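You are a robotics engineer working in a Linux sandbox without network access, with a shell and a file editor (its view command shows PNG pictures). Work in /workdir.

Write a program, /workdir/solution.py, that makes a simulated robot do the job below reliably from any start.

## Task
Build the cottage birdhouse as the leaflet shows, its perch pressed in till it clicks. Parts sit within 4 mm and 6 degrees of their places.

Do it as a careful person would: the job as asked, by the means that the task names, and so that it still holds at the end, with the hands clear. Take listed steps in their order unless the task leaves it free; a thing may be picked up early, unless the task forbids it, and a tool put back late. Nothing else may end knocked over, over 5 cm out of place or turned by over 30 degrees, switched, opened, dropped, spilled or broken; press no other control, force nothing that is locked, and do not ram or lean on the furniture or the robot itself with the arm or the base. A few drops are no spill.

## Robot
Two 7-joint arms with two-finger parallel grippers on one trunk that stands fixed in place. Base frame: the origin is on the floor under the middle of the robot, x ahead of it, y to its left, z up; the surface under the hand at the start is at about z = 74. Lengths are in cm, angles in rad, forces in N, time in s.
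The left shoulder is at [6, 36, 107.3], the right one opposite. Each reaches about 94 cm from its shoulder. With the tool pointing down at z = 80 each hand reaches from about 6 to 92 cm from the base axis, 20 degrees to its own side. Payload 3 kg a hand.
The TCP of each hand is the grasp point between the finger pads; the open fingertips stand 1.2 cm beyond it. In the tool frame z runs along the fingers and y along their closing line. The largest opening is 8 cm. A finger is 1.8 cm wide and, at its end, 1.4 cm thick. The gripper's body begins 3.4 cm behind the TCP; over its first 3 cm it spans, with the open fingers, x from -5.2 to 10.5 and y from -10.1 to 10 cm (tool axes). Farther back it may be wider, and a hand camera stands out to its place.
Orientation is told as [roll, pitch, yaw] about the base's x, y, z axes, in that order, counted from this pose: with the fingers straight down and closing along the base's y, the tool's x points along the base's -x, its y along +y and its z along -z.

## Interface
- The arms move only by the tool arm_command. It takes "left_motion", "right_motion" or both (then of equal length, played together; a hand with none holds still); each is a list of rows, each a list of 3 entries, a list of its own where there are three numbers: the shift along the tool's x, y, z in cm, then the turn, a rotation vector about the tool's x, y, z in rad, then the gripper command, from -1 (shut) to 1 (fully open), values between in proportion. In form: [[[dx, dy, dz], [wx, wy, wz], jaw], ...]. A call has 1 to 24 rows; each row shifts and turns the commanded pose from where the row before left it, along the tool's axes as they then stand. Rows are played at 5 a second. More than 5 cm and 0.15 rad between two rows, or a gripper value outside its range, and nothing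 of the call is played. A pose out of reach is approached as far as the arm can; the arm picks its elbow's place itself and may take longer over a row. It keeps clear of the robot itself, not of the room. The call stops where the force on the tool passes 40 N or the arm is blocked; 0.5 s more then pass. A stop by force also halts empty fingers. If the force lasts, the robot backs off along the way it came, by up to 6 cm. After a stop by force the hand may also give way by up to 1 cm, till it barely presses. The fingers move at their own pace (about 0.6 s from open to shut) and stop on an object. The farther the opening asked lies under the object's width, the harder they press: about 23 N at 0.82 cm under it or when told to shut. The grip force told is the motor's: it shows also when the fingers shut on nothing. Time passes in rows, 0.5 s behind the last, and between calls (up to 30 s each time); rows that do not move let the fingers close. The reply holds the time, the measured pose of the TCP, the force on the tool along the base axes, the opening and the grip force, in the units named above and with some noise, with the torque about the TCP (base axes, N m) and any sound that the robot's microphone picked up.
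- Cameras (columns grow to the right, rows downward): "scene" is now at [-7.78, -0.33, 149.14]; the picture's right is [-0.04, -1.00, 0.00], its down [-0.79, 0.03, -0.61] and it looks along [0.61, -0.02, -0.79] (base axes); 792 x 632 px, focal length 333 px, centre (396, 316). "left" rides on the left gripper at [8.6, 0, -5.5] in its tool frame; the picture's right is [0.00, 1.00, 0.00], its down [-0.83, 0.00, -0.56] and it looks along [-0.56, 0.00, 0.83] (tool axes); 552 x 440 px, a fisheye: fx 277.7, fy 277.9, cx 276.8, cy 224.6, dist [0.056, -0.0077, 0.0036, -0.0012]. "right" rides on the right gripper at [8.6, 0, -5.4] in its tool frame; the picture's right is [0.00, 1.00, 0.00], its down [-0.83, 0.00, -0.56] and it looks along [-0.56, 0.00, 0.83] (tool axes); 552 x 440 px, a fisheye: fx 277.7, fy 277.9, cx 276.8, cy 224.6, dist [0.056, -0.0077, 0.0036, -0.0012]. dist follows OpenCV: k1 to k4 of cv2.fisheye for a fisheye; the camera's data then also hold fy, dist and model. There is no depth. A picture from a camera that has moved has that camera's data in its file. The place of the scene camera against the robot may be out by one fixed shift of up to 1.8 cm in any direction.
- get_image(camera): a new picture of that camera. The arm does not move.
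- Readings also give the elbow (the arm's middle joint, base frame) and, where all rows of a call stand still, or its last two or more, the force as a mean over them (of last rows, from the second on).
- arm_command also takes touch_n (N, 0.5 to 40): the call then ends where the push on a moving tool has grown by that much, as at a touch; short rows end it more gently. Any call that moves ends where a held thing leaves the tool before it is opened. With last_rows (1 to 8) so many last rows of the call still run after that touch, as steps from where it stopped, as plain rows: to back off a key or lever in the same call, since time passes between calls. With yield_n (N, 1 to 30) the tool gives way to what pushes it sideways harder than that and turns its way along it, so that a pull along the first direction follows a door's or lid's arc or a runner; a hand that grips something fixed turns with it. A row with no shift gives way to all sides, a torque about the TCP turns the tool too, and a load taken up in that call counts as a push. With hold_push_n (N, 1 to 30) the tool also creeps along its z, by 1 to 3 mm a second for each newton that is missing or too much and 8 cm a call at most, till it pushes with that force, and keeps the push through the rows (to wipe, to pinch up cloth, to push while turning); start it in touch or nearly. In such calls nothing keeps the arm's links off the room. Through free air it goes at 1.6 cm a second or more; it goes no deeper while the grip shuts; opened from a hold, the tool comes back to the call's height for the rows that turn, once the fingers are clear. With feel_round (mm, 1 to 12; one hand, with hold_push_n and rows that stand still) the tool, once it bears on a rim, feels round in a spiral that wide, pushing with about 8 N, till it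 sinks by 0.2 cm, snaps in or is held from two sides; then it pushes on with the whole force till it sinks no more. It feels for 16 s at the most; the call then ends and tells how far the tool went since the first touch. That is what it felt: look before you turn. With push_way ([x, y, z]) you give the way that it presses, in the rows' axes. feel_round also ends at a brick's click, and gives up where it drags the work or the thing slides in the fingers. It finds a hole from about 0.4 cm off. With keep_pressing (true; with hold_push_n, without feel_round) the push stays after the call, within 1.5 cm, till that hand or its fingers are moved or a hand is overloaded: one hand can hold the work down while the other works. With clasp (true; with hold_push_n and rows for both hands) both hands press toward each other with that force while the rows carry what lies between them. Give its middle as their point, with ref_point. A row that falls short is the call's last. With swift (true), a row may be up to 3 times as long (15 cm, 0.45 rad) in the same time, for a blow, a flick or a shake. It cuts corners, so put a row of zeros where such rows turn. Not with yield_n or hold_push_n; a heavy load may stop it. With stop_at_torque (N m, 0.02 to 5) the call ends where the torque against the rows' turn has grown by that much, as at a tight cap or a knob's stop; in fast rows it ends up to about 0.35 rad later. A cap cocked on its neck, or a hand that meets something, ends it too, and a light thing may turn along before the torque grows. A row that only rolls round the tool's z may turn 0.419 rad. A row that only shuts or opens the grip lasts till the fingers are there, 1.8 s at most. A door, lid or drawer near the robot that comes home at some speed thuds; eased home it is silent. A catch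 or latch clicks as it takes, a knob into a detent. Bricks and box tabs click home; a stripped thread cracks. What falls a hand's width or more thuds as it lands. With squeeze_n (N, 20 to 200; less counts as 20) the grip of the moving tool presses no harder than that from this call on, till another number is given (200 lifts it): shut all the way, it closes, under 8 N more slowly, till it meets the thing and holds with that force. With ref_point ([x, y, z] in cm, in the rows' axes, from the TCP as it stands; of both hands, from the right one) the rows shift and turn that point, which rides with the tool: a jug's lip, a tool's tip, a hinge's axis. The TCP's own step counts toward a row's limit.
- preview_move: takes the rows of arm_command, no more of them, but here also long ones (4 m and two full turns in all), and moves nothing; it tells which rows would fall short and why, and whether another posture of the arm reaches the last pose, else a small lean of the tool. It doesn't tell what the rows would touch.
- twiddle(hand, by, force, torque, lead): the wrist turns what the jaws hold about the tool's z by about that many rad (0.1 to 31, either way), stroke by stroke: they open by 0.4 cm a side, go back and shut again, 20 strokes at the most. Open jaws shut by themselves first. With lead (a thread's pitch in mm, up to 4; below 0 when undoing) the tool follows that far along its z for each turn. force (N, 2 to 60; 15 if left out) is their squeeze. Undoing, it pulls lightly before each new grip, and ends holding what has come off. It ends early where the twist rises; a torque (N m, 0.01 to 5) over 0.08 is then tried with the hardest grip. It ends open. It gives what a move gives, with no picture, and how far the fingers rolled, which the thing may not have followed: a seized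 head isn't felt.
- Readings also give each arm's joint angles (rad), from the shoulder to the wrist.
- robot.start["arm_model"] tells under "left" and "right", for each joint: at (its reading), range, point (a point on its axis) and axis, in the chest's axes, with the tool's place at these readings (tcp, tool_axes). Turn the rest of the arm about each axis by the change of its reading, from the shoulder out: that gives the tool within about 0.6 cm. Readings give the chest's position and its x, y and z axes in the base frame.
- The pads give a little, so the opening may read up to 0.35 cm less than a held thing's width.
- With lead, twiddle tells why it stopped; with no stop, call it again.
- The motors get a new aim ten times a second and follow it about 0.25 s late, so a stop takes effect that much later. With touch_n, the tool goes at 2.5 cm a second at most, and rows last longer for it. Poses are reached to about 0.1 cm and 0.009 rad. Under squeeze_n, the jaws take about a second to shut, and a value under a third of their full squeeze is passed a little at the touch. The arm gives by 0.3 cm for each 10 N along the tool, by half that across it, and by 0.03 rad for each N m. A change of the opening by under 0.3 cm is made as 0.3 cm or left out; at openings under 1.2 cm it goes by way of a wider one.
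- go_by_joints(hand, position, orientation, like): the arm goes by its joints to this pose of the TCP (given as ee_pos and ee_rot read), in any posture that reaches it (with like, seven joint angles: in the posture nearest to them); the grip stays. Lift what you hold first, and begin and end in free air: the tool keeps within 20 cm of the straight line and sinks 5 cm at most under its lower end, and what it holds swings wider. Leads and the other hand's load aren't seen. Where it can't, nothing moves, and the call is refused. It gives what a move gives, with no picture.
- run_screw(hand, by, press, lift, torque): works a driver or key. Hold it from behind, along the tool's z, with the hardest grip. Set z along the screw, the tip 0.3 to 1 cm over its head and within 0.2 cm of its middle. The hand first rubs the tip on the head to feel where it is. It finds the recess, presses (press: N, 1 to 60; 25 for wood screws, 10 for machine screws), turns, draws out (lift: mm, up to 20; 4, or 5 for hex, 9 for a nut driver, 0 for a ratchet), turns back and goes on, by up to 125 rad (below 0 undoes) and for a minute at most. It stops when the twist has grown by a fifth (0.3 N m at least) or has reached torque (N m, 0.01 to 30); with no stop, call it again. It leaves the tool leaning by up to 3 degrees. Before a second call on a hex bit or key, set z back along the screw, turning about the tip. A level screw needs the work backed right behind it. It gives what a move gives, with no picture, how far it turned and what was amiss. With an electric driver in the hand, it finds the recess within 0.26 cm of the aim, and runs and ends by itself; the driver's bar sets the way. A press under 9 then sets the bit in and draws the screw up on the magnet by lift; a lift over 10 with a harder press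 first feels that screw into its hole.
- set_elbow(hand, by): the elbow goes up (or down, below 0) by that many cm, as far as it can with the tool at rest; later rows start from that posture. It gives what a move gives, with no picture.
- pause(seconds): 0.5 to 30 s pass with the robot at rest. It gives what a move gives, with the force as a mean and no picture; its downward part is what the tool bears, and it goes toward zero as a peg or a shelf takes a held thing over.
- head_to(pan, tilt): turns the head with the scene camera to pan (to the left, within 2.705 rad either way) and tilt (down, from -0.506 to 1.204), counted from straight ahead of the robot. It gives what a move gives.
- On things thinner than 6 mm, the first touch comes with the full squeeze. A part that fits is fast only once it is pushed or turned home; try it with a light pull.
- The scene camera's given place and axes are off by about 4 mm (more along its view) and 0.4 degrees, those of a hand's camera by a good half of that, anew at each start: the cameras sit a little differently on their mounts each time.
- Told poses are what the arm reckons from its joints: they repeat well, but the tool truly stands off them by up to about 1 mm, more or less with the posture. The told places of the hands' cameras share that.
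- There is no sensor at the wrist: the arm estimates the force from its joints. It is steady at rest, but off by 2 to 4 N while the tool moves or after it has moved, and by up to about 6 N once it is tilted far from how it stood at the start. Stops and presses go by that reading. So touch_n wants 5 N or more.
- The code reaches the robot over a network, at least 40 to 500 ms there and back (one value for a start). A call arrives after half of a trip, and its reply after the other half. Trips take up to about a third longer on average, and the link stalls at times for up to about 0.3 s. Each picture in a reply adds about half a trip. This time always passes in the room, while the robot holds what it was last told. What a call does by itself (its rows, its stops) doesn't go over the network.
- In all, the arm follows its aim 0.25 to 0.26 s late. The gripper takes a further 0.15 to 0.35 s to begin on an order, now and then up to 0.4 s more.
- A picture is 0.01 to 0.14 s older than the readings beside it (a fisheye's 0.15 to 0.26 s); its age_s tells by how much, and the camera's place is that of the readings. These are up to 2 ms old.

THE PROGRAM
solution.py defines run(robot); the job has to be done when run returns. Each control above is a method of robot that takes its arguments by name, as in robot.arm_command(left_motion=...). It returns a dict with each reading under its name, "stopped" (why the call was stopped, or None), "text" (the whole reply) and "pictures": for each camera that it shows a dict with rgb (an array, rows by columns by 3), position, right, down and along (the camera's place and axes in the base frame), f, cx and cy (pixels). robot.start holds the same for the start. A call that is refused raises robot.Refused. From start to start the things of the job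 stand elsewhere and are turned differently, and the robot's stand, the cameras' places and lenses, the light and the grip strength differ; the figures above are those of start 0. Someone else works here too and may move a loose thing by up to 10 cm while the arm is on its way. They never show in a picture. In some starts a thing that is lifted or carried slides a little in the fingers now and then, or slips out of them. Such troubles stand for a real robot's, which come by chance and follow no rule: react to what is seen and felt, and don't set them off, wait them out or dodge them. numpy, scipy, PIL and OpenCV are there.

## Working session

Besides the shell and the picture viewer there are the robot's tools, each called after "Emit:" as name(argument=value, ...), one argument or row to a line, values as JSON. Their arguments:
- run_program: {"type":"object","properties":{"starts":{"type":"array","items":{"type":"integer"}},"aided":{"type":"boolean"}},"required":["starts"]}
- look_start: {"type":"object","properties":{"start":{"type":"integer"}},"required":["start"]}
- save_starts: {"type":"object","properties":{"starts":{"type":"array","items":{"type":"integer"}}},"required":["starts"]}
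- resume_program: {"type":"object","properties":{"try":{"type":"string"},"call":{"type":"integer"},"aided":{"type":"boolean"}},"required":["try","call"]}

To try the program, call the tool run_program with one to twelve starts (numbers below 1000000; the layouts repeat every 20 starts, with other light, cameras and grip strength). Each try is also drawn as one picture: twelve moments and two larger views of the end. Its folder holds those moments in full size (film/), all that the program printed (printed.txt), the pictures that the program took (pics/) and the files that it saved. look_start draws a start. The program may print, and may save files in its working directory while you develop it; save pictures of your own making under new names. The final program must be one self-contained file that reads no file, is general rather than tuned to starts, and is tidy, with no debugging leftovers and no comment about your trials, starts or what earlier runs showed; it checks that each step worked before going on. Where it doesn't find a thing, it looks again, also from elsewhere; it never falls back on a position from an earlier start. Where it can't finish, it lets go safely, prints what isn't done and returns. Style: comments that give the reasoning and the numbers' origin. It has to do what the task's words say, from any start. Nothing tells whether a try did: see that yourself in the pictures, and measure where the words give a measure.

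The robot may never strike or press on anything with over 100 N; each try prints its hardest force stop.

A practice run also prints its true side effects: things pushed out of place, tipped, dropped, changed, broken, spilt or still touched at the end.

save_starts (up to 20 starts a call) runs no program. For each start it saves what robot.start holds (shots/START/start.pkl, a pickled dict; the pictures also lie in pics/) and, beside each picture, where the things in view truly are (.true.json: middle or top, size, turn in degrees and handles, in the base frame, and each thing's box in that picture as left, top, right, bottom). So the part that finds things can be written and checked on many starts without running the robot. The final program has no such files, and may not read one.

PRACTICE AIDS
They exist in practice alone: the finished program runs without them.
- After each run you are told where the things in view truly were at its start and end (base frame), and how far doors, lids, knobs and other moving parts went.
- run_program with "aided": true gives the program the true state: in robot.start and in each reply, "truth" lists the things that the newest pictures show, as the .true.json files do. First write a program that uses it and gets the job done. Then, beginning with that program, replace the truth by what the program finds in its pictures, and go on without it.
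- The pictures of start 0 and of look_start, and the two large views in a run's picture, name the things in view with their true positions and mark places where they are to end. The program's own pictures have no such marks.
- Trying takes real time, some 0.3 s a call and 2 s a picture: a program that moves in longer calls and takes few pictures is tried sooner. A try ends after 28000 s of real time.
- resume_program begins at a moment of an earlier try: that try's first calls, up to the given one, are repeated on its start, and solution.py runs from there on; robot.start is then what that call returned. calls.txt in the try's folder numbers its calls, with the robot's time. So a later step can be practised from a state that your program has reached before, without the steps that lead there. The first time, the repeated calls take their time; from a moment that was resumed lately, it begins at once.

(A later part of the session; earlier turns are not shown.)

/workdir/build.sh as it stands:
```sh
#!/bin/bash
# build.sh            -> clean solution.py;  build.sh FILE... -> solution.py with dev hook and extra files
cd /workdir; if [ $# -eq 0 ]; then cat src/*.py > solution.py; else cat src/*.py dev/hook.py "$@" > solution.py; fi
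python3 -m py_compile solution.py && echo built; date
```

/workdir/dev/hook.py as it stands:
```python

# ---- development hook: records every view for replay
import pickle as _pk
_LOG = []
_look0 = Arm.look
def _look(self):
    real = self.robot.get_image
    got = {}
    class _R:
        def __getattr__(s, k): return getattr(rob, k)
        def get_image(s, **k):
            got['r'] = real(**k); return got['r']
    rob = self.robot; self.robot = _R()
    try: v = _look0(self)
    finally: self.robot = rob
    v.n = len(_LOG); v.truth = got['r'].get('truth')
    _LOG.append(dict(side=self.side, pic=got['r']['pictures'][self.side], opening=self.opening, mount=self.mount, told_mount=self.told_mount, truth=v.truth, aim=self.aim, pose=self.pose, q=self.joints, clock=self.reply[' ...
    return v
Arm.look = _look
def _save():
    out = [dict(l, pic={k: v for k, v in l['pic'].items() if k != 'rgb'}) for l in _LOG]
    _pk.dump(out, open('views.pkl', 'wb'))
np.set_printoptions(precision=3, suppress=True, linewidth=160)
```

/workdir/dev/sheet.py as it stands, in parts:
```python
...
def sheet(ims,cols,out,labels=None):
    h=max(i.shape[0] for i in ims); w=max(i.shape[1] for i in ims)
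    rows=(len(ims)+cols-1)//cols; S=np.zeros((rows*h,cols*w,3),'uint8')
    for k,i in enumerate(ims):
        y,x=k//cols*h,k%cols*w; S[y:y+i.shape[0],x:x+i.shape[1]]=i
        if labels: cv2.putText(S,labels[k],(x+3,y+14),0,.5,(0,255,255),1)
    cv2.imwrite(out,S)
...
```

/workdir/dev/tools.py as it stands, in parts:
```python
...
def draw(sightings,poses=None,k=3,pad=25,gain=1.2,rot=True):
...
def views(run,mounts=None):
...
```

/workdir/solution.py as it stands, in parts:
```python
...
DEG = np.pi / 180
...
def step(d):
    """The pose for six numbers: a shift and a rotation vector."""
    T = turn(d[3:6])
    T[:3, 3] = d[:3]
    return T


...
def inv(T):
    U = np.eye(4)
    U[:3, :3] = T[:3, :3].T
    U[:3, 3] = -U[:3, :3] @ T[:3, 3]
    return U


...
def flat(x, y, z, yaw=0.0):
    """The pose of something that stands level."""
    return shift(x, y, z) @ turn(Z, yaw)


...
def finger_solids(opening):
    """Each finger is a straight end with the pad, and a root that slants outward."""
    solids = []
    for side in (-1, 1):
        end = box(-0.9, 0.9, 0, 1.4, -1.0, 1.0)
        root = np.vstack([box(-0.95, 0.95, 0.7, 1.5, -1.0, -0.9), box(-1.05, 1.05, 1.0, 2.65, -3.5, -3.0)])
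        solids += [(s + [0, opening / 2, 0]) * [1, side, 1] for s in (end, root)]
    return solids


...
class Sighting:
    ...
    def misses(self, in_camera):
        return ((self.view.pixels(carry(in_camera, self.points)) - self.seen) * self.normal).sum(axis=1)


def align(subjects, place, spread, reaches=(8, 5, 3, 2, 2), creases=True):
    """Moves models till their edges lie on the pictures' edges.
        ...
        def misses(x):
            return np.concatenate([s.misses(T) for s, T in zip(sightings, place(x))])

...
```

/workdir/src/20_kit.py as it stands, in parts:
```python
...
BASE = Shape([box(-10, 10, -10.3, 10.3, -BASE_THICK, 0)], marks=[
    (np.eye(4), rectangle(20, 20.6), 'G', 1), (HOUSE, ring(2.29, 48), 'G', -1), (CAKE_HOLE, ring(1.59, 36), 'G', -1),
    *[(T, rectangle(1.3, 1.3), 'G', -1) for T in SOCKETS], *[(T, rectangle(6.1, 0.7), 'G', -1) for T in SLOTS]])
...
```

```bash
cd /workdir
sed -i 's/end = box(-0.9, 0.9, 0, 1.4, -1.0, 1.0)/end = box(-0.9, 0.9, 0, 1.4, -1.0, 1.2)/' src/20_kit.py
cat > dev/t2.py <<'E'
from tools import *
V=views(9); B=flat(57.9,8.6,76.2,-93*DEG)
for side,vs in (('right',V[:8]),('left',V[8:16])):
    def pl(x): return [inv(v.told@step(x[6:12]))@B@step(x[:6]) for v in vs]
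    x,sup,S=align([(v,BASE,v.screens) for v in vs],pl,[.5,.5,.2,.002,.002,.03,.3,.3,.3,.006,.006,.006])
    print(side,x[:3],x[3:6]*1000,'mount',x[6:9],x[9:]*1000,sup)
    for v,s,T in zip(vs,S,pl(x)):
        m=s.misses(T); ok=s.found&(abs(m)<1)
        y,su,S2=align([(v,BASE,v.screens)],lambda y:[T@step(y)],[.5,.5,.5,.02,.02,.03],(2,2))
        m2=S2[0].misses(T@step(y)); ok2=S2[0].found&(abs(m2)<1)
        print('  ',len(m),'rms %.2f own %.2f'%(m[ok].std(),m2[ok2].std()),y[:3],(y[3:]*1000).round(1),v.log['q'].round(1))
    # intrinsics free, with own pose a view
    from scipy.optimize import least_squares
    P=pl(x); f0=vs[0].focal.copy(); c0=vs[0].centre.copy(); d0=np.array(vs[0].dist)
    def res(z):
        out=[]
        for i,(v,s,T) in enumerate(zip(vs,S,P)):
            v.focal=f0*(1+z[0]); v.centre=c0+z[1:3]; v.dist=d0+[z[3],0,0,0]
            out.append(s.misses(T@step(z[4+6*i:10+6*i]))*s.weight)
        return np.concatenate(out)
    r=least_squares(res,np.zeros(4+6*len(vs)),loss='cauchy',f_scale=.3); print('intr',r.x[:4]); res(np.zeros(4+6*len(vs)))
    if side=='left':
        for v in V[16:]:
            T=inv(v.told@step(x[6:12]))@B@step(x[:6])
            y,su,S2=align([(v,BASE,v.screens)],lambda y:[T@step(y)],[.5,.5,.5,.0001,.0001,.03],(3,2,2)); print(y[:3],y[5]*1000,su)
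sheet([draw([s],[T],600) for s,T in list(zip(S,pl(x)))[1:3]],2,'/workdir/view/a.png')
E
cd dev; python3 t2.py
```

```text
right [ 0.132 -0.145 -0.025] [0.622 0.897 5.694] mount [ 0.063 -0.294 -0.008] [ 0.221 -1.563 -1.983] 1.0
   596 rms 0.14 own 0.13 [-0.005  0.009 -0.01 ] [ 0.1 -2.3 -0.5] [ 0.4  0.2  0.5  2.  -0.1  1.   1. ]
   578 rms 0.23 own 0.13 [-0.021  0.014  0.008] [ 0.6 -0.9 -0.1] [ 0.4  0.5  0.4  1.9 -0.3  0.8  0.9]
   536 rms 0.20 own 0.13 [0.015 0.002 0.005] [ 2.  -0.4  0.4] [ 0.4  0.9  0.4  1.2 -0.1  1.4  0.7]
   570 rms 0.19 own 0.12 [ 0.018 -0.007 -0.006] [ 1.8  0.2 -0.1] [ 0.4  0.8  0.5  1.4 -0.4  1.3 -0.1]
   592 rms 0.16 own 0.11 [ 0.    -0.009  0.01 ] [-0.2  1.4  0.2] [ 0.3  0.7  0.6  1.6 -0.7  1.1 -0.9]
   596 rms 0.16 own 0.14 [-0.001 -0.012 -0.029] [-0.   0.2 -0.2] [ 0.1  0.9  0.9  1.4 -0.7  1.2 -2.1]
   582 rms 0.15 own 0.11 [-0.002 -0.013 -0.01 ] [ 1.  -0.7 -0.4] [0.4 0.6 0.3 1.8 0.1 0.8 1.6]
   596 rms 0.17 own 0.14 [-0.001  0.01  -0.016] [-0.1  0.1 -0.2] [ 1.4  1.2 -1.2  1.   0.9  1.5  2.1]
intr [ 0.001 -0.905 -1.003 -0.006]
left [-0.025 -0.034 -0.063] [0.732 0.316 7.159] mount [-0.227  0.012 -0.058] [-2.901  1.919  0.606] 0.9993585631815266
   596 rms 0.13 own 0.12 [ 0.002  0.018 -0.034] [-0.5 -0.6 -0.1] [ 0.1 -0.2  0.5  2.4  0.1  0.9  0.5]
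   596 rms 0.14 own 0.12 [-0.009 -0.007  0.007] [-0.5  0.4  0.1] [ 0.1  0.2  0.4  2.3 -0.2  0.6  0.7]
   538 rms 0.20 own 0.13 [0.021 0.004 0.011] [0.9 1.6 0.1] [ 0.1  0.6  0.4  1.7 -0.   1.3  0.5]
   583 rms 0.12 own 0.10 [-0.002 -0.006  0.001] [ 0.2  0.2 -0.3] [ 0.   0.5  0.6  2.  -0.4  1.1 -0.2]
   592 rms 0.14 own 0.12 [ 0.003 -0.007 -0.017] [-0.7 -1.  -0.1] [-0.1  0.4  0.6  2.1 -0.7  0.8 -1.1]
   596 rms 0.31 own 0.12 [ 0.036  0.022 -0.02 ] [-1.3  0.3 -0.1] [-0.4  0.6  0.9  1.8 -0.6  1.  -2.3]
   580 rms 0.15 own 0.11 [-0.002 -0.008 -0.003] [-0.5  1.7  0.3] [0.1 0.3 0.3 2.1 0.2 0.7 1.3]
   596 rms 0.29 own 0.13 [-0.029  0.015  0.02 ] [ 0.9  1.1 -0.6] [ 1.3  0.6 -0.7  1.8  0.3  1.   2.1]
intr [ 0.    -1.059 -0.82  -0.005]
[-0.022  0.005  0.014] 0.15773386143274903 1.0
[-0.019  0.006  0.014] 0.14866061520335827 1.0
[-0.011 -0.013  0.008] -0.12044445966459874 1.0
[-0.007 -0.005  0.002] -0.2019188297237997 1.0
[-0.011 -0.005  0.002] -0.13067908786999008 1.0
[-0.017  0.019  0.009] 0.09973236394469266 1.0
[-0.018  0.022  0.006] -0.011724540875720968 1.0
[-0.021  0.018  0.001] 0.07051296853526344 1.0
[-0.01   0.01   0.015] -0.03231669514943434 1.0
[-0.009  0.016  0.016] 0.017563403893327213 1.0
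[-0.003  0.011  0.019] -0.06729918442130597 1.0
[0.005 0.029 0.013] 0.27226971745622564 1.0
```

```bash
cd /workdir; ls; cat build.sh; wc -l src/* dev/*
```

```text
__pycache__
build.sh
dev
pics
runs
shots
solution.py
src
start0
view
#!/bin/bash
# build.sh            -> clean solution.py;  build.sh FILE... -> solution.py with dev hook and extra files
cd /workdir; if [ $# -eq 0 ]; then cat src/*.py > solution.py; else cat src/*.py dev/hook.py "$@" > solution.py; fi
python3 -m py_compile solution.py && echo built; date
  211 src/10_geom.py
   69 src/20_kit.py
  143 src/30_vision.py
  170 src/50_arm.py
   29 dev/e1.py
   33 dev/geo.py
   23 dev/hook.py
   53 dev/lib0.py
   13 dev/sheet.py
    9 dev/summ.py
   27 dev/t1.py
   26 dev/t2.py
   32 dev/tools.py
  838 total
```

```bash
cd /workdir; cat src/10_geom.py src/20_kit.py
```

```text
"""Builds the cottage birdhouse in the order of its leaflet.

Every joint of the kit has about 0.5 mm of play a side, less than the arms and their cameras are good for as they
come. So each part is found by fitting a model of its edges to the hand cameras' pictures, is measured again in the
fingers together with its seat, and is then tried gently until it goes in.

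Lengths are in cm, angles in rad, forces in N. Poses are 4 x 4 matrices in the robot's base frame.
"""
import itertools

import cv2
import numpy as np
from scipy.spatial import ConvexHull
from scipy.spatial.transform import Rotation

DEG = np.pi / 180
X, Y, Z = np.eye(3)
TABLE = 74.0                                 # height of the table's top, as the robot's description gives it


class Trouble(Exception):
    """A step did not work out; the message says how."""


# ---------------------------------------------------------------------------------------------------------- poses

def shift(x=0.0, y=0.0, z=0.0):
    T = np.eye(4)
    T[:3, 3] = x, y, z
    return T


def turn(axis, angle=1.0):
    T = np.eye(4)
    T[:3, :3] = cv2.Rodrigues(np.asarray(axis, float) * angle)[0]
    return T


def step(d):
    """The pose for six numbers: a shift and a rotation vector."""
    T = turn(d[3:6])
    T[:3, 3] = d[:3]
    return T


def rotvec(T):
    return Rotation.from_matrix(T[:3, :3]).as_rotvec()


def inv(T):
    U = np.eye(4)
    U[:3, :3] = T[:3, :3].T
    U[:3, 3] = -U[:3, :3] @ T[:3, 3]
    return U


def carry(T, points):
    return np.asarray(points, float) @ T[:3, :3].T + T[:3, 3]


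def flat(x, y, z, yaw=0.0):
    """The pose of something that stands level."""
    return shift(x, y, z) @ turn(Z, yaw)


def yaw_of(T):
    return np.arctan2(T[1, 0], T[0, 0])


def wrap(angle, period=2 * np.pi):
    return (angle + period / 2) % period - period / 2


def apart(A, B):
    """Distance and angle between two poses."""
    return np.linalg.norm(A[:3, 3] - B[:3, 3]), np.linalg.norm(rotvec(inv(A) @ B))


def raised(T, height):
    return shift(z=height) @ T


DOWN = np.diag([-1.0, 1.0, -1.0, 1.0])       # the tool's axes with the fingers down and closing along y


def tool_at(point, yaw, lean=0.0):
    """A tool pose. The camera trails the heading `yaw`; with a positive `lean` the wrist leans toward that heading,
    which lifts the camera and makes it look more steeply down."""
    return flat(*point, yaw) @ turn(Y, lean) @ DOWN


# --------------------------------------------------------------------------------------------------------- shapes

def box(x0, x1, y0, y1, z0, z1):
    return np.array(list(itertools.product((x0, x1), (y0, y1), (z0, z1))), float)


def ring(radius, n=32):
    a = (np.arange(n) + 0.5) * 2 * np.pi / n
    return radius * np.column_stack([np.cos(a), np.sin(a)])


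def rectangle(w, h):
    return np.array([[-w, -h], [w, -h], [w, h], [-w, h]]) / 2


def prism(outline, z0, z1):
    return np.array([[x, y, z] for x, y in outline for z in (z0, z1)], float)


def plate(outline, y0, y1):
    """An outline in x and z, drawn out along y."""
    return prism(outline, y0, y1)[:, [0, 2, 1]]


def ellipsoid(middle, radii, lean=0.0):
    rings = [[*(p * np.cos(a)), np.sin(a)] for a in np.linspace(-1.4, 1.4, 9) for p in ring(1.0, 20)]
    return carry(shift(*middle) @ turn(Y, lean), np.array(rings) * radii)


def along(a, b, spacing):
    """Points spread over a segment, clear of its ends, where edges round off in a picture."""
    n = max(1, int(round(np.linalg.norm(b - a) / spacing)))
    return a + (b - a) * ((np.arange(n) + 0.5) / n)[:, None]


class Solid:
    """A convex solid, given by its corners and kept as the planes that bound it."""

    def __init__(self, corners):
        self.hull = ConvexHull(corners)
        self.corners = np.asarray(corners, float)
        planes = np.unique(self.hull.equations.round(6), axis=0)
        self.normals, self.offsets = planes[:, :3], planes[:, 3]

    def distance(self, points):
        """Signed distance; off an edge or corner it is too small, which errs on the safe side."""
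        return (points @ self.normals.T + self.offsets).max(axis=1)

    def hides(self, eye, points, grow):
        """Which of the sight lines from `eye` to the points pass through the solid, grown by `grow`?"""
        start = self.normals @ eye + self.offsets - grow
        rate = (points - eye) @ self.normals.T
        rate[np.abs(rate) < 1e-9] = 1e-9
        t = -start / rate
        enters = np.where(rate < 0, t, 0.0).max(axis=1)
        leaves = np.where(rate > 0, t, 1.0).min(axis=1)
        return np.maximum(enters, 0.0) < np.minimum(leaves, 1.0)

    def edges(self):
        """Each edge as its two ends and the normals of the faces that meet there."""
        hull = self.hull
        for i, j in ((i, j) for i in range(len(hull.simplices)) for j in hull.neighbors[i] if i < j):
            n1, n2 = hull.equations[i, :3], hull.equations[j, :3]
            if n1 @ n2 < 0.9999:
                a, b = np.intersect1d(hull.simplices[i], hull.simplices[j])
                yield self.corners[a], self.corners[b], n1, n2


class Shape:
    """A thing made of convex solids, with points on its edges for fitting it to pictures.

    `tone` names the picture channel in which it is brighter than what lies round it. Each of the `marks` is a loop
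    drawn on a face: (pose of that face, outline, channel, +1 if the inside is the brighter, else -1).
    """

    def __init__(self, solids, tone=None, marks=(), spacing=0.25):
        self.solids = [Solid(s) for s in solids]
        self.corners = np.vstack(solids)
        self.middle = (self.corners.min(axis=0) + self.corners.max(axis=0)) / 2
        self.radius = np.linalg.norm(self.corners - self.middle, axis=1).max()
        self.tone = tone
        rows, tones = [], []
        for solid in self.solids if tone else ():
            for a, b, n1, n2 in solid.edges():
                points = along(a, b, spacing)
                for other in self.solids:
                    if other is not solid:   # where two solids join there is no edge to see
                        for nudge in (n1 - n2, n2 - n1):
                            points = points[other.distance(points + 0.02 * nudge) > 0]
                rows += [[*p, *(b - a), *n1, *n2, 0] for p in points]
                tones += [tone] * len(points)
        for face, outline, channel, sign in marks:
            loop = carry(face, np.column_stack([outline, np.zeros(len(outline))]))
            for a, b in zip(loop, np.roll(loop, -1, axis=0)):
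                points = along(a, b, spacing)
                rows += [[*p, *(b - a), *face[:3, 2], *np.cross(b - a, face[:3, 2]), sign] for p in points]
                tones += [channel] * len(points)
        rows = np.array(rows).reshape(-1, 13)
        self.points, self.face1, self.mark = rows[:, 0:3], rows[:, 6:9], rows[:, 12]
        self.tangent, self.face2 = (v / np.linalg.norm(v, axis=1, keepdims=True) for v in (rows[:, 3:6], rows[:, 9:12]))
        self.tones = np.array(tones)

    def distance(self, points):
        return np.min([s.distance(points) for s in self.solids], axis=0)

    def hides(self, eye, points, grow):
        return np.any([s.hides(eye, points, grow) for s in self.solids], axis=0)


def skin(solids, spacing):
    """Points all over the surface of convex solids, for asking how near they come to something else."""
    points = []
    for corners in solids:
        for a, b, c in corners[ConvexHull(corners).simplices]:
            n = int(np.ceil(max(np.linalg.norm(e) for e in (b - a, c - a, c - b)) / spacing))
            points += [a + (b - a) * i / n + (c - a) * j / n for i in range(n + 1) for j in range(n + 1 - i)]
    points = np.array(points)
    kept = np.unique(np.round(points / (0.7 * spacing)), axis=0, return_index=True)[1]
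    return np.vstack([points[kept], *solids])


# -------------------------------------------------------------------------------------------------------- the kit
# All sizes were measured in close pictures of the parts.

FRONT = turn(X, 90 * DEG)                    # a face that looks along -y, with its outline in x and z
BACK = turn(Z, np.pi) @ FRONT
SLOPE = np.tan(40 * DEG)                     # pitch of the gables and the roof

# The base, about the middle of its top. Its front, with the cake and the fences, is toward -y.
BASE_THICK = 2.2
HOUSE = shift(0, 2.5, 0)                     # middle of the house and of the nest's hole
CAKE_HOLE = shift(0, -7.7, 0)
SOCKETS = [shift(x, y, 0) for y in (7.5, -2.5) for x in (5.5, -5.5)]
SLOTS = [shift(x, -8.3, 0) for x in (6.0, -6.0)]
BASE = Shape([box(-10, 10, -10.3, 10.3, -BASE_THICK, 0)], marks=[
    (np.eye(4), rectangle(20, 20.6), 'G', 1), (HOUSE, ring(2.29, 48), 'G', -1), (CAKE_HOLE, ring(1.59, 36), 'G', -1),
    *[(T, rectangle(1.3, 1.3), 'G', -1) for T in SOCKETS], *[(T, rectangle(6.1, 0.7), 'G', -1) for T in SLOTS]])

# The cake and the plug, about the middle of their feet.
CAKE = Shape([prism(ring(1.5), 0, 3)], 'yellow')
PLUG = Shape([prism(ring(2.2), 0, 3)], marks=[(shift(z=3), ring(1.87), 'R', -1)])

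# A post, about the middle of its shoulder: a core that runs on as the tenon, and four ribs with grooves between.
POST_TOP, TENON = 10.6, 1.2
POST = Shape([box(-0.6, 0.6, -0.6, 0.6, -TENON, POST_TOP)] +
             [box(0.35 * x, 1.1 * x, 0.35 * y, 1.1 * y, 0, POST_TOP) for x in (-1, 1) for y in (-1, 1)], 'white')

# The walls and the fences, about the middle of their feet, with their faces toward -y and +y.
GABLE_OUTLINE = [(-4.85, 0), (4.85, 0), (4.85, 16.2 - 4.85 * SLOPE), (0, 16.2), (-4.85, 16.2 - 4.85 * SLOPE)]
GABLE = Shape([plate(GABLE_OUTLINE, -0.3, 0.3)], 'blue')
WINDOW = Shape([box(-4.35, 4.35, -0.3, 0.3, 0, 11)], 'blue',
               [(side @ shift(0, 6.4, 0.3), rectangle(4.0, 4.0), 'R', 1) for side in (FRONT, BACK)])
BOSS = shift(0, -1.2, 5.6)                   # mouth of the perch's hole, in the boss on the entrance wall
ENTRANCE = Shape([plate(GABLE_OUTLINE, -0.3, 0.3)], 'blue', [(FRONT @ shift(0, 9.6, 0.3), ring(2.2), 'R', 1)])
FENCE = Shape([plate([(x - 0.525, 0), (x + 0.525, 0), (x + 0.525, 5.2), (x, 5.7), (x - 0.525, 5.2)], -0.3, 0.3)
               for x in (-2.475, -0.825, 0.825, 2.475)] + [box(-3, 3, -0.3, 0.3, 0, 2.0)], 'white', spacing=0.2)

# The perch, about the middle of its shoulder, with the tenon toward +y. It is eight-sided.
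PERCH_HALF = 0.6
PERCH = Shape([plate(ring(0.65, 8), -3.8, 0), plate(ring(0.35, 16), -0.1, 0.8)], 'R', spacing=0.15)

# The roof, about the hole in the top of its ridge, which runs along y.
ROOF_HIGH = 10.0
ROOF = Shape([box(-0.9, 0.9, -7.5, 7.5, -2.3, 0)] +
             [plate([(0, -2.9), (8.45 * s, -10), (8.8 * s, -9.55), (0, -2.15)], -7.5, 7.5) for s in (-1, 1)],
             marks=[(np.eye(4), rectangle(1.8, 15), 'G', 1), (np.eye(4), ring(0.35, 12), 'G', -1)])

# The finch, about the foot of its collar, with its head toward +x and its peg toward -z.
FINCH = Shape([ellipsoid((0, 0, 1.85), (1.78, 0.9, 1.22)), ellipsoid((1.35, 0, 3.35), (0.82, 0.82, 0.82)),
               ellipsoid((-2.05, 0, 2.65), (1.0, 0.45, 0.36)), prism(ring(0.7, 16), 0, 0.8),
               prism(ring(0.3, 12), -1.3, 0.1)], 'yellow', spacing=0.15)

# The hand, in the tool's frame (z along the fingers): body, the box on one side, camera and its stalk, wrist.
HAND_SOLIDS = [np.vstack([box(-1.9, 1.9, -10.1, 10.1, -11.2, -3.4), box(-3.2, 3.2, -3.2, 3.2, -11.2, -9.0)]),
               box(-5.2, -2.5, -1.8, 1.8, -8.5, -4.8),
               plate([(7.4, -6.7), (9.7, -5.2), (11.4, -7.3), (9.2, -8.9)], -1.5, 1.5),
               plate([(2.5, -9.4), (8.5, -7.0), (8.5, -8.2), (2.5, -10.6)], -0.6, 0.6),
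               prism(ring(5.0, 12), -26, -11.2)]


def finger_solids(opening):
    """Each finger is a straight end with the pad, and a root that slants outward."""
    solids = []
    for side in (-1, 1):
        end = box(-0.9, 0.9, 0, 1.4, -1.0, 1.2)
        root = np.vstack([box(-0.95, 0.95, 0.7, 1.5, -1.0, -0.9), box(-1.05, 1.05, 1.0, 2.65, -3.5, -3.0)])
        solids += [(s + [0, opening / 2, 0]) * [1, side, 1] for s in (end, root)]
    return solids
```

```bash
cd /workdir; cat src/30_vision.py src/50_arm.py
```

```text
# ------------------------------------------------------------------------------------------------------- pictures

class View:
    """One picture with its camera. `mount` corrects the camera's told place."""

    def __init__(self, picture, mount=None):
        self.rgb = picture['rgb'].astype(np.float32)
        self.light = (self.rgb / self.rgb.mean()) ** 2.2           # only in linear light does blur leave edges in place
        self.focal = np.array([picture['f'], picture.get('fy', picture['f'])])
        self.centre = np.array([picture['cx'], picture['cy']], float)
        self.dist = picture['dist'] if picture.get('model') == 'fisheye' else None
        self.told = shift(*picture['position'])
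        self.told[:3, :3] = Rotation.from_matrix(np.column_stack([picture[k] for k in ('right', 'down', 'along')])
                                                 ).as_matrix()
        self.pose = self.told if mount is None else self.told @ mount
        self.screens = []                    # (shape, pose) of what rides with the camera and blocks its view
        self.channels = {}

    def pixels(self, points):
        """Where points, given in the camera's frame, fall in the picture."""
        xy, z = points[..., :2], points[..., 2:]
        if self.dist is None:
            return self.centre + self.focal * xy / np.maximum(z, 1e-3)
        r = np.linalg.norm(xy, axis=-1, keepdims=True) + 1e-9
        angle = np.minimum(np.arctan2(r, z), 1.5)
        return self.centre + self.focal * xy / r * angle * np.polyval([*self.dist[::-1], 1.0], angle ** 2)

    def project(self, points):
        return self.pixels(carry(inv(self.pose), points))

    def shows(self, uv, margin=3):
        """Which pixels lie in the picture? A fisheye's corners are black beyond 1.07 rad from its axis."""
        size = np.array(self.rgb.shape[1::-1])
        inside = ((uv >= margin) & (uv < size - 1 - margin)).all(axis=-1)
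        if self.dist is not None:
            inside &= np.linalg.norm((uv - self.centre) / self.focal, axis=-1) < 1.1
        return inside

    def channel(self, name):
        if name not in self.channels:
            mixes = {'R': (1, 0, 0), 'G': (0, 1, 0), 'white': (0, 0, 1), 'blue': (-0.7, 0, 1), 'yellow': (0.5, 0.5, -0.4),
                     'red': (0.6, -1.2, 0), 'grey': (0.3, 0.4, 0.3)}
            self.channels[name] = self.light @ np.array(mixes[name], np.float32)
        return self.channels[name]


def sample(image, uv):
    """The image's values at a two-dimensional array of pixel places."""
    uv = uv.astype(np.float32)
    return cv2.remap(image, uv[..., 0], uv[..., 1], cv2.INTER_CUBIC, borderMode=cv2.BORDER_REPLICATE)


class Sighting:
    """The edge points of a shape that a view should show, and where the picture has edges near them."""

    def __init__(self, view, shape, in_camera, screens, creases):
        eye = inv(in_camera)[:3, 3]
        sight = eye - shape.points
        sight /= np.linalg.norm(sight, axis=1, keepdims=True)
        facing1, facing2 = (sight * shape.face1).sum(axis=1), (sight * shape.face2).sum(axis=1)
        is_mark = shape.mark != 0
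        outline = (facing1 > 0) != (facing2 > 0)
        crease = (np.minimum(facing1, facing2) > 0.15) & ((shape.face1 * shape.face2).sum(axis=1) < 0.5)
        use = np.where(is_mark, facing1 > 0.2, outline | (crease & creases))
        use &= np.abs((sight * shape.tangent).sum(axis=1)) < 0.97
        uv = view.pixels(carry(in_camera, shape.points))
        use &= view.shows(uv) & (carry(in_camera, shape.points)[:, 2] > 1)
        k = np.flatnonzero(use)
        k = k[~shape.hides(eye, shape.points[k] + 0.03 * sight[k], -0.005)]
        for other, pose in screens:
            to_other = inv(pose) @ view.pose @ in_camera
            k = k[~other.hides(carry(to_other, eye), carry(to_other, shape.points[k]), 0.2)]
        self.view, self.points, self.tones = view, shape.points[k], shape.tones[k]
        ahead = view.pixels(carry(in_camera, self.points + 0.01 * shape.tangent[k])) - uv[k]
        ahead /= np.linalg.norm(ahead, axis=1, keepdims=True)
        outward = np.where(is_mark[k, None], shape.face2[k], shape.face1[k] + shape.face2[k])
        outward = view.pixels(carry(in_camera, self.points + 0.01 * outward)) - uv[k]
        self.normal = ahead[:, ::-1] * [1, -1]
        self.normal *= np.where((self.normal * outward).sum(axis=1) < 0, -1, 1)[:, None]
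        self.sign = np.where(is_mark, shape.mark, outline)[k]      # 0: either side may be the brighter
        self.uv = uv[k]

    def search(self, reach):
        """Takes for each point the best edge within `reach` pixels across it: strong, near and the right way round."""
        if not len(self.points):
            self.found, self.weight, self.seen = np.zeros(0, bool), np.zeros(0), self.uv
            return
        t = np.arange(-reach - 1.5, reach + 1.51, 0.5)
        line = self.uv[:, None] + t[:, None] * self.normal[:, None]
        beside = self.normal[:, None, ::-1] * [1, -1]
        profile = np.zeros(line.shape[:2])
        for tone in np.unique(self.tones):
            for signed in (True, False):
                k = (self.tones == tone) & ((self.sign != 0) == signed)
                if k.any():
                    image = self.view.channel(tone if signed else 'G')
                    profile[k] = np.mean([sample(image, line[k] + s * beside[k]) for s in (-1, 0, 1)], axis=0)
        # A step is judged as the eye and the grain see it, against the brightness round it.
        level = np.maximum(sample(self.view.channel('grey'), line).mean(axis=1, keepdims=True), 0.05)
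        drop = (profile[:, :-4] - profile[:, 4:]) / (2.2 * level ** 0.55)
        drop = np.where(self.sign[:, None] == 0, np.abs(drop), drop * self.sign[:, None])
        t, left, middle, right = t[3:-3], drop[:, :-2], drop[:, 1:-1], drop[:, 2:]
        merit = np.minimum(middle, 0.25) * np.exp(-0.5 * (t / reach) ** 2) * ((middle >= left) & (middle > right))
        rows, best = np.arange(len(merit)), merit.argmax(axis=1)
        left, middle, right = left[rows, best], middle[rows, best], right[rows, best]
        offset = t[best] + 0.25 * (right - left) / np.maximum(2 * middle - left - right, 1e-6)
        self.found = merit[rows, best] > 0.025                     # the grain makes steps of about 0.02
        self.weight = self.found * np.clip(middle / 0.15, 0, 1) * np.where(self.sign == 0, 0.5, 1.0)
        self.seen = self.uv + np.where(self.found, offset, 0.0)[:, None] * self.normal

    def misses(self, in_camera):
        return ((self.view.pixels(carry(in_camera, self.points)) - self.seen) * self.normal).sum(axis=1)


def align(subjects, place, spread, reaches=(8, 5, 3, 2, 2), creases=True):
    """Moves models till their edges lie on the pictures' edges.

    `subjects` lists (view, shape, screens); place(x) gives each shape's pose in its camera for the unknowns x, whose
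    likely sizes are `spread`. Returns x, the share of the edge points that the pictures bear out, and the sightings.
    """
    x, spread = np.zeros(len(spread)), np.asarray(spread, float)
    for reach in reaches:
        sightings = [Sighting(view, shape, T, screens, creases and reach <= 2)
                     for (view, shape, screens), T in zip(subjects, place(x))]
        if sum(len(s.points) for s in sightings) < 8:
            return x, 0.0, sightings
        for s in sightings:
            s.search(reach)
        weight = np.concatenate([s.weight for s in sightings])

        def misses(x):
            return np.concatenate([s.misses(T) for s, T in zip(sightings, place(x))])

        miss, start = misses(x), x.copy()
        J = np.column_stack([(misses(x + 1e-4 * e) - miss) / 1e-4 for e in np.eye(len(x))])
        for scale in (0.6, 0.4, 0.25, 0.2, 0.2):
            w = weight / (1 + ((miss + J @ (x - start)) / (scale * reach)) ** 2) ** 2
            # Neighbouring points share their errors, so each counts as if it were good to a whole pixel only.
            x = np.linalg.solve(J.T @ (w[:, None] * J) + np.diag(spread ** -2.0), J.T @ (w * (J @ start - miss)))
    found = np.concatenate([s.found for s in sightings])
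    return x, float(np.mean(found & (np.abs(misses(x)) < 1.0))), sightings


# ----------------------------------------------------------------------------------------------------------- arms

def heading(T):
    """The yaw of a tool pose in the sense of tool_at, read from its closing line."""
    return np.arctan2(-T[0, 1], T[1, 1])


def blend(A, B, s, winding=0):
    """The pose at the share s of the way from A to B. The heading and the rest of the turn change evenly, each for
    itself, so that a level thing stays level; `winding` adds whole turns to go round the other way."""
    a, b = heading(A), heading(B)
    first, last = turn(Z, -a) @ A, turn(Z, -b) @ B
    T = turn(Z, a + s * (wrap(b - a) + 2 * np.pi * winding)) @ first @ turn(rotvec(inv(first) @ last), s)
    T[:3, 3] = A[:3, 3] + s * (B[:3, 3] - A[:3, 3])
    return T


class Kinematics:
    """An arm's model, to know beforehand whether a pose is within its reach and its joints' ranges."""

    def __init__(self, model, chest):
        self.at, self.range = np.array(model['at']), np.array(model['range'])
        self.points = carry(chest, model['point'])
        self.axes = np.array(model['axis']) @ chest[:3, :3].T
        self.axes /= np.linalg.norm(self.axes, axis=1, keepdims=True)
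        self.tool = shift(*model['tcp'])
        self.tool[:3, :3] = Rotation.from_matrix(np.array(model['tool_axes']).T).as_matrix()
        self.tool = chest @ self.tool
        self.shoulder = self.points[0]

    def forward(self, q):
        """The tool's pose, and a point on each joint's axis and that axis."""
        T, points, axes = np.eye(4), [], []
        for point, axis, angle in zip(self.points, self.axes, q - self.at):
            points.append(T[:3, :3] @ point + T[:3, 3])
            axes.append(T[:3, :3] @ axis)
            U = turn(axis, angle)
            U[:3, 3] = point - U[:3, :3] @ point
            T = T @ U
        return T @ self.tool, np.array(points), np.array(axes)

    def solve(self, T, q):
        """The joint angles next to q that reach T with the elbow kept up, as the robot likes it; None if none do."""
        weights = np.array([1, 1, 1, 30, 30, 30.0])                # a radian counts as much as 30 cm
        for _ in range(25):
            U, points, axes = self.forward(q)
            error = weights * np.r_[T[:3, 3] - U[:3, 3], cv2.Rodrigues(T[:3, :3] @ U[:3, :3].T)[0].ravel()]
            if np.linalg.norm(error) < 0.05:
                return q
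            J = weights[:, None] * np.vstack([np.cross(axes, U[:3, 3] - points).T, axes.T])
            inverse = J.T @ np.linalg.inv(J @ J.T + np.eye(6))
            dq = inverse @ error - (np.eye(7) - inverse @ J)[:, 2] * q[2] * min(0.5, 0.05 * np.linalg.norm(error))
            q = np.clip(q + dq * min(1.0, 0.4 / np.abs(dq).max()), *self.range.T)
        return None

    def slack(self, q):
        """How far the joints are from their stops. An elbow under 0.65 rad is as good as stretched out."""
        return -1.0 if q is None else min((q - self.range[:, 0]).min(), (self.range[:, 1] - q).min(), q[3] - 0.65)

    def follow(self, A, B, q, winding):
        """The joint angles after the way from A to B, and the least slack on it."""
        n = 1 + int(max(apart(A, B)[0] / 10, (apart(A, B)[1] + 6.3 * abs(winding)) / 0.35))
        least = np.inf
        for k in range(1, n + 1):
            q = self.solve(blend(A, B, k / n, winding), q)
            least = min(least, self.slack(q))
            if q is None:
                break
        return q, least

    def way(self, A, B, q):
        """The better way round from A to B: (winding, joint angles at its end, least slack)."""
        best = (0, *self.follow(A, B, q, 0))
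        if best[2] < 0.1:
            winding = -1 if wrap(heading(B) - heading(A)) > 0 else 1
            best = max(best, (winding, *self.follow(A, B, q, winding)), key=lambda w: w[2])
        return best


class Arm:
    """One arm with its hand. `aim` mirrors the commanded pose, from which the robot counts each row."""

    def __init__(self, robot, side):
        self.robot, self.side, self.reply = robot, side, robot.start
        chest = shift(*robot.start['chest position'])
        chest[:3, :3] = np.array(robot.start['chest axes']).T
        self.model = Kinematics(robot.start['arm_model'][side], chest)
        self.aim, self.jaw = self.pose, 1.0
        self.told_mount = inv(self.pose) @ View(robot.start['pictures'][side]).told
        self.mount = np.eye(4)               # correction of the camera's told place, found on the base
        self.settled = True

    def reading(self, name):
        return np.array(self.reply[f'{self.side}_{name}'], float)

    @property
    def pose(self):
        T = shift(*self.reading('ee_pos'))
        T[:3, :3] = Rotation.from_euler('xyz', self.reading('ee_rot')).as_matrix() @ DOWN[:3, :3]
        return T

    @property
    def joints(self):
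        return self.reading('joint angles')

    @property
    def force(self):
        return self.reading('force')

    @property
    def opening(self):
        return float(self.reading('grip_width'))

    def play(self, poses, **options):
        """Sends one row for each pose. Returns why the call was stopped, or None."""
        rows, line = [], [self.aim]
        for T in poses:
            d = inv(line[-1]) @ T
            d = np.r_[d[:3, 3].round(2), rotvec(d).round(4)]       # the robot takes shifts in steps of 0.01 cm
            rows.append([d[:3].tolist(), d[3:].tolist(), self.jaw])
            line.append(line[-1] @ step(d))
        self.reply = self.robot.arm_command(**{f'{self.side}_motion': rows}, **options)
        self.aim = self.pose if self.reply['stopped'] else line[-1]
        self.settled = False
        return self.reply['stopped']

    def glide(self, T, speed=3.5, winding=0, **options):
        """Goes straight to T at `speed` cm a row at most, easing in and out. Returns why it was stopped, or None."""
        A = self.aim
        distance, angle = apart(A, T)
        rows = max(distance / speed, (angle + 2 * np.pi * abs(winding)) / (0.035 * speed))
        calls = max(1, int(np.ceil(rows / 19)))
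        n = int(np.ceil(rows / calls))
        pace = np.array([0.3, 0.7] + [1.0] * (n - 2) + [0.6, 0.3, 0.1] if n >= 2 else [0.5, 0.5])
        for call in range(calls):
            shares = (call + np.cumsum(pace) / pace.sum()) / calls
            stopped = self.play([blend(A, T, s, winding) for s in shares], **options)
            if stopped:
                return stopped
        return None

    def go(self, T, speed=3.5):
        """A move through free air, which has to arrive."""
        winding = self.model.way(self.aim, T, self.joints)[0] if apart(self.aim, T)[1] > 0.2 else 0
        stopped = self.glide(T, speed, winding)
        distance, angle = apart(self.pose, T)
        if stopped or distance > 0.6 or angle > 0.05:
            self.aim = self.pose
            raise Trouble(f'the {self.side} hand fell {distance:.1f} cm, {angle:.2f} rad short of its aim: {stopped}')

    def grip(self, opening):
        """Sets the jaws to an opening in cm; 0 shuts them with their full force."""
        self.jaw = float(np.clip(opening / 4 - 1, -1, 1))
        self.play([self.aim])

    def look(self):
        if not self.settled:                 # the picture is up to 0.26 s old, so the arm has to have rested that long
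            self.reply = self.robot.pause(seconds=0.5)
            self.settled = True
        view = View(self.robot.get_image(camera=self.side)['pictures'][self.side], self.mount)
        view.tool = view.told @ inv(self.told_mount)
        view.screens = [(Shape(finger_solids(self.opening) + HAND_SOLIDS[:1]), view.tool)]
        return view

    def eye_on(self, point, distance, yaw, lean):
        """The tool pose from which the camera has `point` in the middle of its picture."""
        T = tool_at((0, 0, 0), yaw, lean)
        return shift(*(point - carry(T @ self.told_mount, (0, 0, distance)))) @ T
```

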